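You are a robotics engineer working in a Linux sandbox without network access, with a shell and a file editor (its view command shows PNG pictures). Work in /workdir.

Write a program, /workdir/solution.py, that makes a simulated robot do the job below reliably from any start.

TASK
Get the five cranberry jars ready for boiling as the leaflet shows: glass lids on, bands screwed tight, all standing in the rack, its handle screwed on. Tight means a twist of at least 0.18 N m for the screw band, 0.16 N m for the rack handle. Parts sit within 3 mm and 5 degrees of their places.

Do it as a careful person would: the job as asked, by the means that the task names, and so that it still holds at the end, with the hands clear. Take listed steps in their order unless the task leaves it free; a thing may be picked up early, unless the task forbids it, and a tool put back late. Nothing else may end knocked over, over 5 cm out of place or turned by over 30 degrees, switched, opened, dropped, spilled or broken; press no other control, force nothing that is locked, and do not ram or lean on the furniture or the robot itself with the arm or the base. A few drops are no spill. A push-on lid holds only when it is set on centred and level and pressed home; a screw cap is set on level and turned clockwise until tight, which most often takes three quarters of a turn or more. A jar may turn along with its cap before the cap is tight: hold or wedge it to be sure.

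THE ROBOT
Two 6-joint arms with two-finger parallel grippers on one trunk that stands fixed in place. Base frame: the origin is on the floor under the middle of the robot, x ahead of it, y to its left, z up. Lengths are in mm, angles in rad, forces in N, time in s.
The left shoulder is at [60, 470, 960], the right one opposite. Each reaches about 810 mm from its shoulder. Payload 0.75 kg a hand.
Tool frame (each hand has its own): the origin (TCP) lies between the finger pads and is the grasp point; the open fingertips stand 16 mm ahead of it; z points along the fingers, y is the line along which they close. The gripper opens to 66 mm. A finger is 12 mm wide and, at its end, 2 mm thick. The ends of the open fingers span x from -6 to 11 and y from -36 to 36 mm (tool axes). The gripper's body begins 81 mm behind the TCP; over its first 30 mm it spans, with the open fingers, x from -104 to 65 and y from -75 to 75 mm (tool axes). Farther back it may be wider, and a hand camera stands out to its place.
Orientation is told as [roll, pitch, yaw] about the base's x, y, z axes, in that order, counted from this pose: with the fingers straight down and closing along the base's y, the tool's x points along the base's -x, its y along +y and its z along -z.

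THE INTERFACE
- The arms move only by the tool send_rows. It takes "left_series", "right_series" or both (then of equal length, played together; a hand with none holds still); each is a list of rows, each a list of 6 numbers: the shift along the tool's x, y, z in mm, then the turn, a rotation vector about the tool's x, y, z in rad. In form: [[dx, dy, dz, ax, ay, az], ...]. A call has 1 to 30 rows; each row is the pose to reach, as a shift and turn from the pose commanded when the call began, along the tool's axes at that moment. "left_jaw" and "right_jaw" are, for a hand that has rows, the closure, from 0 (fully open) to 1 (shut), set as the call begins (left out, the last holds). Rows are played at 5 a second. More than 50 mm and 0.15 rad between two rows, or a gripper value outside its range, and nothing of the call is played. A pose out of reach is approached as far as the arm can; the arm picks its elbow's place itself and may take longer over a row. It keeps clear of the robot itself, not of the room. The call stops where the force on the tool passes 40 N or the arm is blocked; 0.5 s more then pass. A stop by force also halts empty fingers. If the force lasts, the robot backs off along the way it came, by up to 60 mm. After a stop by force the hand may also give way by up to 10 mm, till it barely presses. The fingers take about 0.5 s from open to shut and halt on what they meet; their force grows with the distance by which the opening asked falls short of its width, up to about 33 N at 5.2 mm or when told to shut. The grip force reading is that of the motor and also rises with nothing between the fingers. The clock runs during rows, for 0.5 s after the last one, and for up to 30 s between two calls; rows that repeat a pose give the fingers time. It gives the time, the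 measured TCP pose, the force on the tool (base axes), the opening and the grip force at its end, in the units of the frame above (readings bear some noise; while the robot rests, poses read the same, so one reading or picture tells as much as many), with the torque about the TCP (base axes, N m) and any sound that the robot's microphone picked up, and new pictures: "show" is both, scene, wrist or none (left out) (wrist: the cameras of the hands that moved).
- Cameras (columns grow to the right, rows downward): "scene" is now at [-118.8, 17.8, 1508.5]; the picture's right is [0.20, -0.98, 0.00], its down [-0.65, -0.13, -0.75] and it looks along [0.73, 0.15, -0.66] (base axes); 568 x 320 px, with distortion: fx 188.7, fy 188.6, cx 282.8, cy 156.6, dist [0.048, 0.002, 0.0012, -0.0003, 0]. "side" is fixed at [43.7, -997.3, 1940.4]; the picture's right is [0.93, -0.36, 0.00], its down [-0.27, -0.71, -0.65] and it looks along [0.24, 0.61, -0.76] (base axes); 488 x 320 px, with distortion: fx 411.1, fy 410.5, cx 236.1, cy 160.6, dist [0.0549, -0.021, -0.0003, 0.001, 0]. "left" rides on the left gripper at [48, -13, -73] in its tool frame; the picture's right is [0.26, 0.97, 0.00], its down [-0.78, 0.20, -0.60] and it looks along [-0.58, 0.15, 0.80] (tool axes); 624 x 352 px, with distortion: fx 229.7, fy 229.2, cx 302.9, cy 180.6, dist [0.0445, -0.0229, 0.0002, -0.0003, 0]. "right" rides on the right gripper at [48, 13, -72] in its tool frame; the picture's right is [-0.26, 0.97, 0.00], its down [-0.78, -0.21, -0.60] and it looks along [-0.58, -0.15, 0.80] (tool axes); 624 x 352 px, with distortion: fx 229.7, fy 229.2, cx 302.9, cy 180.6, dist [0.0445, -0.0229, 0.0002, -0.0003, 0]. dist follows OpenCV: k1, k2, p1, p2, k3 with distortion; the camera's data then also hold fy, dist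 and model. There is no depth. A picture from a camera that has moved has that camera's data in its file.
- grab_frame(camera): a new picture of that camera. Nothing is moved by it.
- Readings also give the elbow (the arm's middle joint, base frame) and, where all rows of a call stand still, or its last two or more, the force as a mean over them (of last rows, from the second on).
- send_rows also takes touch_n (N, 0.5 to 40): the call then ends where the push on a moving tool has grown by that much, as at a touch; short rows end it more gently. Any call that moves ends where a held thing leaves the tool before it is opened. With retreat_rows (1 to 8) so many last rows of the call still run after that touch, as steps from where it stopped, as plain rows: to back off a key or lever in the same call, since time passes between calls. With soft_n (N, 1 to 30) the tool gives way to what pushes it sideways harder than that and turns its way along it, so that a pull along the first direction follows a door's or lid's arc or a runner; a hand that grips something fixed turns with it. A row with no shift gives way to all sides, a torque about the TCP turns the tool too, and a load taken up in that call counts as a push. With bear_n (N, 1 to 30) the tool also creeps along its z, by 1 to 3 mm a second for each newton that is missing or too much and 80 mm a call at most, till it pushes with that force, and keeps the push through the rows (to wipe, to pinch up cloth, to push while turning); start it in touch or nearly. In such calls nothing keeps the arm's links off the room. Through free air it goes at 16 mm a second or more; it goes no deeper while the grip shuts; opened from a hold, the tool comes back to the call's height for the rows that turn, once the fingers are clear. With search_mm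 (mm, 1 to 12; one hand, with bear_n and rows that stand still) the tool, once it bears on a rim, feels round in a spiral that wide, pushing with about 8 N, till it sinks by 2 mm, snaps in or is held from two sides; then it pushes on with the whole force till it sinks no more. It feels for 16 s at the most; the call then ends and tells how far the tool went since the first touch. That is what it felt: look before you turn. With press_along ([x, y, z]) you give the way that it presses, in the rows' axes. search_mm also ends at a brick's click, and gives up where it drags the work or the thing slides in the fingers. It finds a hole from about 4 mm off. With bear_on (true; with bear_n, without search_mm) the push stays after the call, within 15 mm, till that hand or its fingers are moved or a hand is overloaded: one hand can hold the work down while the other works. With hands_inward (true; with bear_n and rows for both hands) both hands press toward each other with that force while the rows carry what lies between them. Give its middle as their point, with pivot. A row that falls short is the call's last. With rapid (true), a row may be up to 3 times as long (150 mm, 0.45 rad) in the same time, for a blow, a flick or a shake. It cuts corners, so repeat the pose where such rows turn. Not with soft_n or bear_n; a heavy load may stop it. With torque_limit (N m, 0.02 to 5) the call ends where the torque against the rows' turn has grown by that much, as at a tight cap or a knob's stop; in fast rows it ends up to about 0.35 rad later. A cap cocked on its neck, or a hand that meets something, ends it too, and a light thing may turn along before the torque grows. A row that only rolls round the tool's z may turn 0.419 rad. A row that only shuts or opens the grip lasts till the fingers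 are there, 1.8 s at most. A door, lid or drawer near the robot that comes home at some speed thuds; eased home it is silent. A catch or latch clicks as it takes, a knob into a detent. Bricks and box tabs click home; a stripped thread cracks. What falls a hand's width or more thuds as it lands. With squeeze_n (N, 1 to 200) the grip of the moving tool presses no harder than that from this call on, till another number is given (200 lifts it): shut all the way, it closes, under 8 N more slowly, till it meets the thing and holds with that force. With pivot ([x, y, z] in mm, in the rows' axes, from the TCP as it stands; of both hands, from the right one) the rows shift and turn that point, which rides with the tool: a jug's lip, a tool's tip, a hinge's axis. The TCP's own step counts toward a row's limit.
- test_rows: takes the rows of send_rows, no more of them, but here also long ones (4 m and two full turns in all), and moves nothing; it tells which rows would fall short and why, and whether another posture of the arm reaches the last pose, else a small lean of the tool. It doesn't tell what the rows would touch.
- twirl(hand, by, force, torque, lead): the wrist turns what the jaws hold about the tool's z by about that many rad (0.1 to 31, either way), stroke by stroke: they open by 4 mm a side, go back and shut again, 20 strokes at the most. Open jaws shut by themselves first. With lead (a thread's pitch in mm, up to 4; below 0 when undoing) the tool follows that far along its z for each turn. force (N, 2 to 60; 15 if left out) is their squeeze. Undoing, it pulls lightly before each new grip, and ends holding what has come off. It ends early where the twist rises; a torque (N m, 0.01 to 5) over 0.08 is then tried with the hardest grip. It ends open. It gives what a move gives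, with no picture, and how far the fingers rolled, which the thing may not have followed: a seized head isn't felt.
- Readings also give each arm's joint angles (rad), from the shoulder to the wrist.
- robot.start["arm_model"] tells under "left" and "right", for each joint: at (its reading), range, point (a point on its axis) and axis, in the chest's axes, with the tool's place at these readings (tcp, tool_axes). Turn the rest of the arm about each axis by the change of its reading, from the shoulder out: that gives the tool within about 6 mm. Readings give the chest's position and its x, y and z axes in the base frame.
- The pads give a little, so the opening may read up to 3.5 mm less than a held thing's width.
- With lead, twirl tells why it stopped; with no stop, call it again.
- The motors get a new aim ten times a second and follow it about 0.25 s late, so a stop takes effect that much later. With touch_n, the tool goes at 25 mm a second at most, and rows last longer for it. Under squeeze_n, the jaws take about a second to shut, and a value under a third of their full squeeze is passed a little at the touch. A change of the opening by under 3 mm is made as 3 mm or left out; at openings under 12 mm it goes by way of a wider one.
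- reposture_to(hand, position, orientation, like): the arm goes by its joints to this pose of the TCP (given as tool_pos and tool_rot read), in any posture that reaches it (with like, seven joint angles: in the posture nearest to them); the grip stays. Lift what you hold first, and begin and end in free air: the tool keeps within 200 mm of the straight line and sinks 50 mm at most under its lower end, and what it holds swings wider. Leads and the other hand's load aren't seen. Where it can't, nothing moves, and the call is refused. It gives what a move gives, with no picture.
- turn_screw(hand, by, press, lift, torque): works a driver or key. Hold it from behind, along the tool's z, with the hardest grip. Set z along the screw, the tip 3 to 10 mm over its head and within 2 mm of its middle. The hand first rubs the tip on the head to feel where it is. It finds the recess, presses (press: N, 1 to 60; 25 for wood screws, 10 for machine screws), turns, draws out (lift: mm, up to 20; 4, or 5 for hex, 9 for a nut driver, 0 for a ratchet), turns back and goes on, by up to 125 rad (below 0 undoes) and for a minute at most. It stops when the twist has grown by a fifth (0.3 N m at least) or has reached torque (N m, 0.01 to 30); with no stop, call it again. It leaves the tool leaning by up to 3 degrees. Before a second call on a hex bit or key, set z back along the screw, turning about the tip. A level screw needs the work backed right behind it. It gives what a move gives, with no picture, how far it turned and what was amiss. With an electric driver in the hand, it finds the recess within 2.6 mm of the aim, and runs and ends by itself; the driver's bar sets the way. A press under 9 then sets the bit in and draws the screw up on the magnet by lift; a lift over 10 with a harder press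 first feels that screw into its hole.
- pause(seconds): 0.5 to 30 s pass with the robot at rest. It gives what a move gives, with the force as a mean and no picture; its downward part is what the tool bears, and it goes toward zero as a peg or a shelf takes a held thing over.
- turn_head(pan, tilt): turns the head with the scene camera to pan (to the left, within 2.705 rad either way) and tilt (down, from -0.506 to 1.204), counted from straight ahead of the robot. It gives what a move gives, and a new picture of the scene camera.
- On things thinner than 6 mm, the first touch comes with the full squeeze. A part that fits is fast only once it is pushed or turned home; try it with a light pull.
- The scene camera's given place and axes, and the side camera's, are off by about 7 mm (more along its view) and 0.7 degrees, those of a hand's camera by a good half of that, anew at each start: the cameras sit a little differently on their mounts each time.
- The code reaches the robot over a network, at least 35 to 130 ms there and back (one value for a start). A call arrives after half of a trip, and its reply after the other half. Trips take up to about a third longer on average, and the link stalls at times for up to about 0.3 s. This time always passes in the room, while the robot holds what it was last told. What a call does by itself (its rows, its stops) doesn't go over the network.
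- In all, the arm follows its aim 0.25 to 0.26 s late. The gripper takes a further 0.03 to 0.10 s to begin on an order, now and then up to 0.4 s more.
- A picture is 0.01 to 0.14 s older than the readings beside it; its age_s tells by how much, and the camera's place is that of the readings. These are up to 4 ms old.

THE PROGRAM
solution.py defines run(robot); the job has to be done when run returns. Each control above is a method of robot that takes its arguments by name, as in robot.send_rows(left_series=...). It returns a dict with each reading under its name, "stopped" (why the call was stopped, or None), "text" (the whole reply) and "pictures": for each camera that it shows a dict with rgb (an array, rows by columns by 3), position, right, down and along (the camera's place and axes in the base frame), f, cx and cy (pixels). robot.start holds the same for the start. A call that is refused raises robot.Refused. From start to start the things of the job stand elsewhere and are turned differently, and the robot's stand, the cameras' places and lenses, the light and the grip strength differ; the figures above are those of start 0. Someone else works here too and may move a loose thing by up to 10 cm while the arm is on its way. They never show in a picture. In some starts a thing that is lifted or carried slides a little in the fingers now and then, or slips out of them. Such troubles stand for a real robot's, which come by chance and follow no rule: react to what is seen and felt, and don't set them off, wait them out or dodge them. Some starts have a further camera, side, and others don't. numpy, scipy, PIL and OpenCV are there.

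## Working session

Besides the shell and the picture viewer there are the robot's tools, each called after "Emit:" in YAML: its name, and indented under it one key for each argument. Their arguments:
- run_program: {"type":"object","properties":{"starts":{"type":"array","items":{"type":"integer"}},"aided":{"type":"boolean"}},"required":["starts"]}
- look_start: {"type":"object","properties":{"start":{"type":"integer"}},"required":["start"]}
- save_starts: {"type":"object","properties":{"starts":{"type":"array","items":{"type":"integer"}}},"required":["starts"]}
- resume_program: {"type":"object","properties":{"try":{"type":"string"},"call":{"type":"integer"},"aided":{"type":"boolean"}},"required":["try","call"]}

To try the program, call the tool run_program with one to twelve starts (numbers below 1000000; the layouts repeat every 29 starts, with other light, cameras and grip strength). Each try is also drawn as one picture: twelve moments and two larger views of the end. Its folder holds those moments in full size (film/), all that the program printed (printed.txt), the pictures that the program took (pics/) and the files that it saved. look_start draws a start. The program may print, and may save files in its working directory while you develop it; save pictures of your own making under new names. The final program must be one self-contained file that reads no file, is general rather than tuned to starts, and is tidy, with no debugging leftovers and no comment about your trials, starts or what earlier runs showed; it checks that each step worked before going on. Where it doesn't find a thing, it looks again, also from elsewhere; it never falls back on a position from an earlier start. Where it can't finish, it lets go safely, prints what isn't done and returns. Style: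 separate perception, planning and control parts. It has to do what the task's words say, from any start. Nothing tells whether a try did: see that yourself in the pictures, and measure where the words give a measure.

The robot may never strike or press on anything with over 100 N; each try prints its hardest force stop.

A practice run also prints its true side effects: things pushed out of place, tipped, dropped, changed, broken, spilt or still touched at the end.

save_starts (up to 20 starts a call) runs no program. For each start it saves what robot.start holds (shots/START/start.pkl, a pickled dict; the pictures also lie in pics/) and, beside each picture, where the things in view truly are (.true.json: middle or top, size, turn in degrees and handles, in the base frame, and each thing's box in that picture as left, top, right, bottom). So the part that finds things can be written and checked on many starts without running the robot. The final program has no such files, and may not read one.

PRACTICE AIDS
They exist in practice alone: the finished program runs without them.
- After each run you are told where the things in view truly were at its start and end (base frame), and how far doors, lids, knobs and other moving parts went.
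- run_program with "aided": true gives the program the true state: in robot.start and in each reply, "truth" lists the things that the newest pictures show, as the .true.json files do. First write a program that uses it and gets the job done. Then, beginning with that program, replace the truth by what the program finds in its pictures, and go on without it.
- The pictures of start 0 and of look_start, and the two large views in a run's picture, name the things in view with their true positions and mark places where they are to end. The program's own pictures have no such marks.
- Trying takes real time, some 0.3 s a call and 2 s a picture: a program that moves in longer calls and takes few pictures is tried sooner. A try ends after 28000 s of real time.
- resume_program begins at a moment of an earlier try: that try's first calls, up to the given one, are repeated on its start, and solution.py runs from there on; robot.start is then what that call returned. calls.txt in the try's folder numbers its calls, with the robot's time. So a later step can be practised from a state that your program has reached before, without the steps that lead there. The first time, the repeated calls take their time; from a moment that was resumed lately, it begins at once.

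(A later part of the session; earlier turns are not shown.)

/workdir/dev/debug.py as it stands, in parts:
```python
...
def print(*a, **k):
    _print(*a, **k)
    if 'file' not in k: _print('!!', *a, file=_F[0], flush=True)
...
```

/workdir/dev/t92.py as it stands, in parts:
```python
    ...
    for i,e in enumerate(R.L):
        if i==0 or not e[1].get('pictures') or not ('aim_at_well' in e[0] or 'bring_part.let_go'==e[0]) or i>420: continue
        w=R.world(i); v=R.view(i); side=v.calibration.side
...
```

```bash
cd /workdir; n=$(grep -n "!! Once" runs/032_start121/trace.txt | head -1 | cut -d: -f1); s=$(head -$n runs/032_start121/trace.txt | grep -n STEP | tail -1 | cut -d: -f1); grep -n "SURVEY" runs/032_start121/trace.txt | cut -c1-200;  sed -n "$s,\$p" runs/032_start121/trace.txt | awk '/STEP/{c++} c<2' | grep -v "hoist\|insert.lower n\| bring_part.insert n" | sed 's/bring_part.//; s/ t[0-9]*([0-9]*)//; s/  */ /g' | cut -c1-150 | awk '/lower off/{printf "%s", substr($0,11); l=1; next} {if(l)print ""; l=0; print}' | head -90
```

```text
17:  SURVEY [('right', array([  46.,   -1.,    2., -103.,  -15.,  -47.])), ('left', array([  1.,  -3.,   4., -11.,  31., -25.]))] 
STEP 85 2
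86 r fetch.look n15 tip [ 597.3 -103.9 799.8] z(0.374 0.258) q6 0.05 F [1. 1. 1.] Tz -0.04 w 66.0 PIC 
 measure lid [620.2 -87.3 751. ] ax(0.000 0.000) m0.84 
87 r fetch.pick_up.take.move n5 tip [619.2 -88.5 767.1] z(0.390 0.269) q6 0.04 F [-8. -5. 2.] Tz -0.02 w 66.0 
88 r fetch.pick_up.take.lower n5 tip [622. -87.3 763.7] z(0.400 0.274) q6 0.04 F [-5. -3. 2.] Tz 0.02 w 66.0 
 [ 1.8 -0.1 2.3]
89 r fetch.pick_up.take.lower n4 tip [619.9 -88.1 758.3] z(0.392 0.267) q6 0.04 F [-6. -3. 1.] Tz 0.01 w 66.0 
 [-0.4 -0.8 -3.1]
90 r fetch.pick_up.take.grip n3 tip [620.9 -86.6 759. ] z(0.395 0.273) q6 0.04 F [-1. -2. 0.] Tz 0.05 w 47.5 
91 r set_aside n18 tip [ 316.7 -208.6 784.5] z(0.462 -0.134) q6 2.11 F [1. 1. 2.] Tz 0.0 w 47.5 
92 r set_aside.move n4 tip [ 316.3 -209.6 761.3] z(0.460 -0.144) q6 2.19 F [-0. -2. 2.] Tz -0.01 w 47.5 
93 r set_aside.lower n6 tip [ 317.7 -209.8 753.5] z(0.465 -0.149) q6 2.20 F [-6. -5. 12.] Tz -0.04 w 47.5 
 [2. 0.8 3.2]
94 r set_aside.let_go.grip n2 tip [ 317.1 -209.9 750.8] z(0.464 -0.148) q6 2.21 F [-3. -5. 7.] Tz 0.08 w 65.1 
95 r set_aside.let_go n6 tip [ 295.6 -201.3 794.6] z(0.468 -0.146) q6 2.11 F [ 1. 3. -3.] Tz 0.03 w 65.6 PIC 
96 r fetch.look n16 tip [ 316. -208.3 801. ] z(-0.000 -0.007) q6 0.05 F [-1. -2. 1.] Tz -0.08 w 65.6 PIC 
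 measure lid [ 315.7 -209.9 745. ] ax(0.000 0.000) m0.76 
97 r fetch.pick_up.take.move n5 tip [ 315.3 -210.9 759.4] z(-0.002 -0.004) q6 0.04 F [-1. 0. 1.] Tz 0.02 w 65.6 
98 r fetch.pick_up.take.lower n5 tip [ 316.8 -209.4 754.4] z(0.003 0.003) q6 0.04 F [0. 1. 2.] Tz 0.06 w 65.6 
 [1.1 0.3 0.4]
99 r fetch.pick_up.take.grip n3 tip [ 315.3 -210.4 753.9] z(-0.003 0.000) q6 0.04 F [-1. -0. 3.] Tz 0.03 w 47.3 
100 r insert.aim_at_well.look n13 tip [385.9 -94.2 867.5] z(0.004 0.004) q6 -0.07 F [-4. -5. 0.] Tz -0.09 w 47.3 PIC 
 held lid [ 3.2 0. 24.1] ax(-0.006 0.000) m0.00 -> lid [ 3.4 -0.1 22.5] ax(0.026 -0.000) m0.76 est [386. -94.1 866.6]
 part 4 jar [335.1 -65.5 749. ] ax(0.000 0.000) m0.48 rel [ 1.1 -2.8 -0.5] 
 [-0.9 -0.6 5.2] [-0.9 0.2 5.1] [0. 1.2 4.9]
108 r insert.aim_at_well.look n6 tip [385.6 -88.4 869.1] z(-0.016 -0.023) q6 -0.06 F [-4. -6. -0.] Tz -0.07 w 47.3 PIC 
 held lid [ 3.4 -0.1 22.5] ax(0.026 -0.000) m0.76 -> lid [ 3. -0.1 22.7] ax(0.059 0.001) m0.83 est [385.9 -88.1 868. ]
 part 4 jar [335.4 -65.4 748.8] ax(0.000 0.000) m0.48 rel [ 1.4 -2.8 -0.7] 
 [-0.5 0.5 5.2] [-1.1 1.8 5.2] [-0.4 0.8 5. ]
116 r insert.aim_at_well.look n6 tip [385.2 -85.4 866.2] z(-0.034 -0.044) q6 -0.06 F [-5. -4. -1.] Tz -0.07 w 47.3 PIC 
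 held lid [ 3. -0.1 22.7] ax(0.059 0.001) m0.83 -> lid [ 2.9 -0.1 22.7] ax(0.070 0.001) m0.83 est [385.5 -85.1 865. ]
 part 4 jar [335.9 -64.8 748.5] ax(0.000 0.000) m0.39 rel [ 1.9 -2.1 -1.1] 
 [ 0.9 -0.6 5.3] [2. 1. 5.2] [0.6 1.1 5.2]
124 r insert.aim_at_well.look n6 tip [388.4 -84.5 868.4] z(-0.037 -0.055) q6 -0.06 F [-2. -2. 1.] Tz -0.02 w 47.3 PIC 
 held lid [ 2.9 -0.1 22.7] ax(0.070 0.001) m0.83 -> lid [ 2.5 -0.1 22.7] ax(0.094 0.001) m0.81 est [388.8 -84. 867.3]
 part 4 jar [336.2 -64.4 747.9] ax(0.000 0.000) m0.47 rel [ 2.1 -1.7 -1.7] 
 [-0.7 0.5 5.6] [2.2 2.2 8.9] [1.8 1.9 8.5]
132 r insert.aim_at_well.look n6 tip [388.1 -85.3 867.3] z(-0.051 -0.077) q6 -0.06 F [-4. -5. 0.] Tz -0.07 w 47.3 PIC 
 held lid [ 2.5 -0.1 22.7] ax(0.094 0.001) m0.81 -> lid [ 2.5 0.2 21.7] ax(0.126 0.000) m0.52 est [388.2 -84.8 867.1]
 part 4 jar [336.1 -63.9 747.7] ax(0.000 0.000) m0.45 rel [ 2.1 -1.2 -1.8] 
 [1.4 0.9 9.7] [1.9 0.8 9.2] [1.9 0.4 6.9]
140 r insert.aim_at_well.look n6 tip [387.1 -85.2 861.6] z(-0.076 -0.108) q6 -0.06 F [-6. -6. -1.] Tz -0.06 w 47.3 PIC 
 held lid [ 2.5 0.2 21.7] ax(0.126 0.000) m0.52 -> lid [ 2.1 -0.1 21.3] ax(0.144 0.002) m0.81 est [387.5 -84.6 861.7]
 part 4 jar [335.8 -63.2 748.4] ax(0.000 0.000) m0.40 rel [ 1.8 -0.5 -1.1] 
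 [1.3 1.6 7. ] [-0.9 2.6 7.3] [ 1.6 0.8 11.4]
148 r well_has_reached.free_hands.set_aside n12 tip [ 312.7 -209.9 780.8] z(-0.100 -0.099) q6 0.04 F [1. 1. 2.] Tz 0.09 w 47.3 
149 r well_has_reached.free_hands.set_aside.move n4 tip [ 314.5 -209.3 758.9] z(-0.104 -0.104) q6 0.05 F [-2. -3. 1.] Tz 0.02 w 47.3 
150 r well_has_reached.free_hands.set_aside.lower n6 tip [ 314.3 -210.9 753.8] z(-0.108 -0.113) q6 0.05 F [-4. -4. 11.] Tz 0.09 w 47.3 
 [-0.2 -0.5 5. ]
151 r well_has_reached.free_hands.set_aside.let_go.grip n2 tip [ 314.7 -210.8 749.2] z(-0.107 -0.112) q6 0.05 F [-2. -2. 2.] Tz 0.02 w 66.0 
152 r well_has_reached.free_hands.set_aside.let_go n6 tip [ 320.9 -206. 802.1] z(-0.101 -0.113) q6 0.06 F [ 0. -1. -2.] Tz -0.01 w 66.0 PIC 
153 r well_has_reached.parts_seen.look n14 tip [337.8 -83.5 877.3] z(-0.003 -0.007) q6 -0.68 F [-4. -5. -1.] Tz -0.06 w 66.0 PIC 
 rack True rack [303.4 -1.8 748.3] ax(0.009 -0.006) m0.48 yaw7.6 
 part 4 None rel None 
154 r well_has_reached.parts_seen.look n16 tip [316.5 -73.4 879.8] z(0.000 -0.001) q6 0.77 F [ 2. 1. -2.] Tz 0.04 w 66.0 PIC 
 rack True rack [304.2 -2.4 745.9] ax(-0.001 0.004) m0.39 yaw8.1 
 part 4 None rel None 
!! Once more, as the lid does not sink in
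155 r fetch.look n10 tip [ 314.4 -208.2 804.6] z(-0.000 0.001) q6 0.04 F [0. 1. 2.] Tz -0.04 w 66.0 PIC 
 measure lid [ 314.4 -210.9 745. ] ax(0.000 0.000) m0.73 
156 r fetch.pick_up.take.move n5 tip [ 312.9 -209.1 762.1] z(-0.001 0.002) q6 0.05 F [0. 1. 1.] Tz 0.04 w 66.0 
157 r fetch.pick_up.take.lower n6 tip [ 313.5 -211. 752.7] z(0.001 -0.007) q6 0.05 F [ 0. -0. 1.] Tz -0.04 w 66.0 
 [-1. -0.3 -1.3]
158 r fetch.pick_up.take.grip n3 tip [ 313.6 -211.3 752.6] z(0.001 -0.007) q6 0.05 F [1. 1. 3.] Tz 0.08 w 47.1 
159 r insert.aim_at_well.look n12 tip [384.7 -95.2 864.3] z(0.002 0.006) q6 -0.06 F [-4. -4. -0.] Tz -0.06 w 47.1 PIC 
 held lid [ 2.9 0. 22.8] ax(-0.008 -0.000) m0.81 -> lid [ 2. 0. 21.7] ax(-0.004 -0.003) m0.73 est [385.7 -93.7 864.3]
 part 4 jar [335.2 -63.2 748.7] ax(0.000 0.000) m0.37 rel [-0.5 3.5 -1.5] 
 [-0.1 -1.3 5.7] [0.4 0.6 5.8] [0.5 1.1 5.9]
167 r insert.aim_at_well.look n6 tip [384. -99.1 867. ] z(-0.003 0.000) q6 -0.07 F [-1. -1. -3.] Tz -0.06 w 47.1 PIC 
 held lid [ 2. 0. 21.7] ax(-0.004 -0.003) m0.73 -> lid [ 2.4 0.3 21.4] ax(0.028 -0.005) m0.75 est [384.4 -97.9 867.1]
 part 4 jar [335.6 -62. 748.6] ax(0.000 0.000) m0.47 rel [ 0. 4.7 -1.6] 
 [-0.5 0.1 6. ] [-1.1 0.5 6.6] [ 1.2 3.4 11.2]
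175 r insert.aim_at_well.look n6 tip [386.1 -90.4 869.2] z(-0.004 -0.018) q6 -0.06 F [ 0. 0. -3.] Tz -0.08 w 47.1 PIC 
 held lid [ 2.4 0.3 21.4] ax(0.028 -0.005) m0.75 -> lid [ 2.1 0.2 21.5] ax(0.052 -0.003) m0.82 est [386.7 -89.2 869.3]
 part 4 jar [335.6 -62.8 749. ] ax(0.000 0.000) m0.39 rel [ 0. 3.9 -1.3] 
 [ 2.1 -0.3 6.5] [ 1.1 -0.7 6.6] [0.9 0.4 6.4]
183 r insert.aim_at_well.look n6 tip [387.3 -92.9 868.1] z(-0.025 -0.039) q6 -0.07 F [-4. -4. -1.] Tz -0.09 w 47.1 PIC 
 held lid [ 2.1 0.2 21.5] ax(0.052 -0.003) m0.82 -> lid [ 1.8 0.2 21.8] ax(0.067 -0.002) m0.78 est [388. -91.6 867.7]
 part 4 jar [335.4 -63.1 749. ] ax(0.000 0.000) m0.43 rel [-0.2 3.6 -1.3] 
 [-0.6 0.9 6.4] [-0.1 1.4 8.1] [0.8 1.7 8.4]
191 r insert.aim_at_well.look n6 tip [388.1 -92.4 866.9] z(-0.031 -0.051) q6 -0.06 F [-4. -3. -0.] Tz -0.06 w 47.1 PIC 
 held lid [ 1.8 0.2 21.8] ax(0.067 -0.002) m0.78 -> lid [ 2. 0.1 19.6] ax(0.108 -0.001) m0.49 est [388.7 -91.3 868.8]
 part 4 jar [335.4 -63.2 749.1] ax(0.000 0.000) m0.45 rel [-0.2 3.5 -1.2] 
 [ 1.8 0.9 11.1] [ 2.9 1.6 10.6] [2.4 1.2 8.6]
199 r insert.aim_at_well.look n6 tip [390.2 -89.2 864.8] z(-0.055 -0.088) q6 -0.06 F [-5. -5. -1.] Tz -0.08 w 46.9 PIC 
 held lid [ 2. 0.1 19.6] ax(0.108 -0.001) m0.49 -> lid [ 1.3 0.1 20.4] ax(0.132 -0.001) m0.80 est [391.1 -87.7 865.8]
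 part 4 jar [337.6 -68.2 749.6] ax(0.000 0.000) m0.46 rel [ 2. -1.5 -0.6] 
 [ 1.1 1.9 11.1] [ 1.2 1.5 11. ] [ 1.8 1.8 11.1]
207 r well_has_reached.free_hands.set_aside n12 tip [ 311.5 -206.4 782.9] z(-0.084 -0.090) q6 0.05 F [1. 1. 2.] Tz 0.06 w 46.6 
208 r well_has_reached.free_hands.set_aside.move n4 tip [ 314. -209.2 758.2] z(-0.085 -0.089) q6 0.05 F [1. 1. 2.] Tz -0.03 w 46.6 
```

```bash
cd /workdir; cat > dev/t94.py <<'E'
import pickle,glob,numpy as np,re
W=[];G=[]
for d in sorted(glob.glob('/workdir/runs/03[02]_start*')):
    T=[]
    for l in open(d+'/trace.txt'):
        m=re.match(r'(\d+) (\w) \S+ (\S+) n\d+ tip \[\s*(\S+)\s+(\S+)\s+(\S+)\s*\] .* q6 (\S+) F',l)
        if m: T.append((int(m[1]),m[3],np.array(m.group(4,5,6),float)))
        m=re.match(r'\s+lower off \[\s*(\S+)\s+(\S+)\s+(\S+)\s*\]',l)
        if m and 'regrip' in T[-1][1]: G.append((float(m[3]),d[-8:],T[-1][0],T[-1][1][:12]))
    i=0
    while i<len(T):
        if 'wrench' in T[i][1]:
            j=i
            while j<len(T) and 'wrench' in T[j][1]: j+=1
            D=np.array([t[2]-T[i-1][2] for t in T[i:j]]); W.append((round(-D[:,2].min(),1),round(np.hypot(D[:,0],D[:,1]).max(),1),d[-8:],T[i][0],T[i][1][:12])); i=j
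        i+=1
print(len(W)); print(*sorted(W)[-8:],sep='\n'); print(); print(*sorted(W,key=lambda w:w[1])[-6:],sep='\n'); print(len(G),[g[0] for g in sorted(G)]); print(sorted(G)[-6:])
E
python3 dev/t94.py | sed 's/np.float64//g'
```

```text
133
((12.7), (5.5), 'start104', 369, 'tighten_band')
((13.6), (4.0), 'start121', 368, 'tighten_band')
((14.3), (6.3), 'start129', 358, 'tighten_band')
((15.8), (4.3), 'start129', 303, 'tighten_band')
((16.4), (13.6), 'start110', 234, 'tighten_band')
((18.3), (7.5), '_start89', 243, 'tighten_band')
((18.8), (6.4), '_start89', 328, 'tighten_band')
((22.0), (19.5), 'start111', 211, 'tighten_band')

((12.7), (5.5), 'start104', 369, 'tighten_band')
((14.3), (6.3), 'start129', 358, 'tighten_band')
((18.8), (6.4), '_start89', 328, 'tighten_band')
((18.3), (7.5), '_start89', 243, 'tighten_band')
((16.4), (13.6), 'start110', 234, 'tighten_band')
((22.0), (19.5), 'start111', 211, 'tighten_band')
137 [-3.8, -2.9, -2.5, -1.7, -1.7, -1.6, -1.3, -1.3, -1.2, -1.2, -1.1, -1.1, -1.1, -1.0, -1.0, -1.0, -0.9, -0.8, -0.8, -0.7, -0.7, -0.6, -0.5, -0.4, -0.4, -0.2, -0.2, -0.2, -0.0, -0.0, 0.1, 0.1, 0.1, 0.2, 0.2, 0.3, 0.3, 0.3, 0.4, 0.4, 0.4, 0.4, 0.4, 0.5, 0.5, 0.6, 0.6, 0.6, 0.7, 0.7, 0.8, 0.8, 0.9, 0.9, 1.0, 1.0, 1.0, 1.0, 1.0, 1.1, 1.1, 1.1, 1.1, 1.2, 1.2, 1.2, 1.2, 1.2, 1.2, 1.2, 1.3, 1.3, 1.3, 1.4, 1.4, 1.5, 1.5, 1.6, 1.7, 1.7, 1.8, 1.8, 1.8, 1.8, 1.9, 2.0, 2.1, 2.2, 2.2, 2.2, 2.2, 2.2, 2.2, 2.2, 2.3, 2.3, 2.3, 2.3, 2.3, 2.4, 2.4, 2.5, 2.5, 2.5, 2.5, 2.6, 2.7, 2.7, 2.7, 2.8, 2.8, 2.8, 2.9, 2.9, 3.2, 3.2, 3.3, 3.4, 3.5, 3.5, 3.6, 3.7, 3.8, 3.9, 4.0, 4.0, 4.1, 4.2, 4.2, 4.5, 4.6, 4.6, 4.9, 4.9, 4.9, 5.0, 5.4]
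[(4.6, 'start129', 321, 'tighten_band'), (4.9, 'start101', 257, 'tighten_band'), (4.9, 'start111', 205, 'tighten_band'), (4.9, 'start128', 359, 'tighten_band'), (5.0, 'start102', 320, 'tighten_band'), (5.4, 'start114', 352, 'tighten_band')]
```

```bash
cd /workdir && wc -l src/*.py && cat src/g_arm.py
```

```text
   15 src/a_head.py
  154 src/b_model.py
  302 src/c_see.py
  234 src/d_find.py
  150 src/e_world.py
  243 src/f_plan.py
  234 src/g_arm.py
  505 src/h_job.py
 1837 total


# ======================================================================================
# Control: one arm
# ======================================================================================

STIFFNESS = np.array([43.0, 265.0, 227.0, 10.0, 37.0, 10.0])  # of the joints, N m per rad
ROLL = np.eye(6)[5]
STIFF = 0.15  # N m beyond the wrist's friction at which a thread counts as run down
TIGHTENING = 0.33  # N m to be read, of which some 0.06 is the wrist's friction; the job asks for 0.18 at most


class Setback(Exception):
    """A step did not work, but may when it is begun anew."""


class Impasse(Exception):
    """The job cannot be finished."""


def sag(joints):
    """How far each joint rests from its command under the arm's weight."""
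    return np.array([0.0, 0.0105 + 0.024 * np.sin(joints[1]), 0.008, 0.0, 0.001, 0.0])


def friction(joints):
    """How far friction holds each joint back behind a moving command."""
    return np.array([0.0025, 0.58 * sag(joints)[1], 0.007, 0.0012, 0.001, 0.0045])


def rows_of(side, commands, pace):
    """Joint commands as rows of the tool, counted from the first. A step too long for one row is divided."""
    position, axes = forward(side, commands[0])

    def row(command):
        there, turned = forward(side, command)
        return np.r_[(there - position) @ axes, turn_of(axes.T @ turned)].round(6)

    rows = []
    for before, command in zip(commands, commands[1:]):
        shift, swing = np.linalg.norm((row(command) - row(before)).reshape(2, 3), axis=1)
        length = max(shift / 46, 0 if np.allclose(command[:5], before[:5]) else swing / 0.14)
        rows += [row(step).tolist() for step in np.linspace(before, command, int(length / pace) + 2)[1:]]
    return rows


class Arm:
    """Moves one arm by its true joint angles, making up for their errors, sag and friction."""

    def __init__(self, robot, state, side):
        self.robot, self.state, self.side = robot, state, side
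        self.calibration = Calibration(side, robot.start)
        self.clockwise = -OUTWARD[side]  # the sign of the last joint's clockwise roll
        self.lag = sag(self.readings)  # readings less commands
        self.held, self.held_width = None, 0.0  # what the hand carries, in the tool frame

    @property
    def readings(self):
        return read_joints(self.state, self.side)

    @property
    def joints(self):
        return self.readings + self.calibration.offsets

    @property
    def pose(self):
        return forward(self.side, self.joints)

    @property
    def width(self):
        return self.state[self.side + "_grip_width"]

    @property
    def push(self):
        return self.state[self.side + "_wrist_force"][2]

    @property
    def twist(self):
        return self.state[self.side + "_wrist_torque"][2]

    def point(self, local):
        position, axes = self.pose
        return position + axes @ local

    def holds(self, grip):
        return abs(self.width - grip.width) < 3.5

    def send(self, commands, opening=None, **options):
        """Play joint commands as rows of the tool. Tells why the call was stopped, if it was."""
        options[self.side + "_series"] = rows_of(self.side, [self.readings - self.lag, *commands], 3 if "rapid" in options else 1)
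        if opening is not None:
            options[self.side + "_jaw"] = 1 - opening / OPEN
        try:
            self.state.update(self.robot.send_rows(**options))
        except self.robot.Refused as reason:
            raise Setback(f"a move was refused ({reason})") from None
        stopped = self.state["stopped"]
        self.lag = 0.3 * sag(self.readings) if stopped else self.readings - commands[-1]
        if self.held is not None and self.width < 0.6 * self.held_width:
            name, self.held = self.held.shape.name, None
            raise Setback(f"the {name} slipped out of the fingers")
        return stopped

    def follow(self, path, touching=False, **options):
        """Take the joints through a path, with commands that lead each joint by its friction.

        Unless the hand may end up `touching` something, the lag is learnt anew from where it ends.
        """
        while len(path) > 24:
            stopped, path = self.follow(path[:20], touching, opening=options.get("opening")), path[20:]
            if stopped:
                return stopped
        start = aim = self.readings
        slack, way, commands = self.slack(), np.zeros(6), []
        for goal in np.array(path) - self.calibration.offsets:
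            moving = np.abs(goal - aim) > 0.0012
            way, aim = np.where(moving, np.sign(goal - aim), way), np.where(moving, goal, aim)
            slack = slack + moving * 0.8 * (-way * friction(goal) - slack)
            commands.append(aim - sag(goal) - slack)
        stopped = self.send(commands, **options)
        if not stopped and not touching:
            end = self.readings
            slack = np.where((np.abs(end - start) > 0.002) & (way != 0), -way * friction(end), self.slack())
            self.lag += 0.65 * (sag(end) + slack - self.lag)
        return stopped

    def slack(self):
        """The part of each joint's lag that friction holds."""
        limit = friction(self.readings)
        return np.clip(self.lag - sag(self.readings), -limit, limit)

    def move(self, position, axes, step=12.0, swing=0.1, **options):
        return self.follow(joint_line(self.side, self.joints, position, axes, step, swing), **options)

    def shift(self, way, step=12.0):
        position, axes = self.pose
        return self.move(position + way, axes, step)

    def view_after(self, path, **options):
        """Follow a path, and take a picture with the hand's camera at its end."""
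        if self.follow(path + path[-1:], show="wrist", **options):
            raise Setback("the arm was stopped on its way")
        return View(self.calibration, self.state, self.held)

    def steer(self, local, target, free):
        """Joint angles that put a point of the hand on a target by moving only the `free` joints."""
        joints = self.joints
        for _ in range(3):
            position, axes = forward(self.side, joints)
            point = position + axes @ local
            joints[free] += np.linalg.solve(jacobian(self.side, joints, point)[:len(free), free], (target - point)[:len(free)])
        return joints

    def trim(self, local, target):
        """Bring a point of the hand over a target with the wrist alone, which has little friction."""
        if gap(self.point(local), target) > 1.5:
            self.follow([self.steer(local, target, [3, 4])] * 2)

    def lower(self, local, target):
        """Bring a point of the hand over a target and down to it, with no heavy joint but the shoulder's lift.

        Gives the height that is left.
        """
        height = self.point(local)[2] - target[2]
        path = [self.steer(local, target, [3, 4])] * 2
        path += [self.steer(local, target + left * UP, [1, 3, 4]) for left in np.arange(0, height, 4.0)[::-1]]
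        self.follow(path + path[-1:], touching=True)
        return self.point(local)[2] - target[2]

    def hoist(self, local, height, touching=False):
        """Raise a point of the hand to a height, with no heavy joint but the shoulder's lift."""
        start = self.point(local)
        heights = np.linspace(start[2], height, 4)[1:]
        self.follow([self.steer(local, start * FLAT + z * UP, [1, 3, 4]) for z in heights], touching)

    def nudge(self, change, rows, **options):
        """Change the joints' commands by that much, wherever the joints then get to."""
        return self.send(self.readings - self.lag + np.linspace(0 * change, change, rows + 1)[1:], **options)

    def flick(self, way):
        """Jerk the hand along a way and ease it back, three times."""
        position, axes = self.pose
        change = joint_line(self.side, self.joints, position + way, axes, 50.0)[-1] - self.joints
        self.send(self.readings - self.lag + np.outer((1, 1, 0.6, 0.2, 0, 0) * 3, change), rapid=True)

    def grip(self, opening):
        if opening > 0:
            self.held = None
        self.nudge(np.zeros(6), 2 if opening > 0 else 3, opening=opening)

    def press(self, force):
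        """Push down until about that force is read, or the hand gives way. The joints' play swallows part of a first push."""
        lowest = self.pose[0][2] - 4
        for _ in range(2):
            if abs(force - self.push) > 3.5 and self.pose[0][2] > lowest:
                torques = jacobian(self.side, self.joints, self.pose[0]).T @ ((self.push - force) * UP) / 1000
                self.nudge(torques / STIFFNESS, 2)

    def relax(self):
        """Take the load off the joints, so that the hand stays where it is when it lets go."""
        self.nudge((self.lag - sag(self.readings)) * (1 - ROLL), 2)

    def roll(self, angle, step, **options):
        """Roll the hand clockwise about its axis. Tells whether the torque stopped it."""
        stopped = self.nudge(self.clockwise * angle * ROLL, int(abs(angle) / step) + 1, **options)
        return bool(stopped) and "torque" in stopped

    def roll_left(self):
        return ROLL_LIMIT - self.clockwise * self.readings[5]

    def wind_back(self):
        for share in (0.5, 1.0):
            self.roll(share * (self.roll_left() - 2 * ROLL_LIMIT + 0.05), 0.4)

    def stroke(self, force):
        """Press and turn clockwise as far as the wrist goes, or till the fingers slide. Tells whether it got stiff."""
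        lowest, stiff = self.pose[0][2] - 7, False
        while self.roll_left() > 0.7 and self.pose[0][2] > lowest and not stiff:
            self.press(force)
            stiff = self.roll(min(self.roll_left() - 0.5, 2.75), 0.26, torque_limit=STIFF) or self.twist > STIFF + 0.04
        self.relax()
        return stiff

    def wrench(self, force):
        """Press and twist bit by bit, as a stop in full turn swings back. Tells whether the full torque was met."""
        self.press(force)
        if self.roll(0.7, 0.05, torque_limit=STIFF):
            self.press(force)
        for _ in range(8):
            if self.twist < TIGHTENING:
                self.roll((TIGHTENING + 0.07 - self.twist) / STIFFNESS[5], 0.02)
        tight = self.twist >= TIGHTENING
        self.relax()
        return tight
```

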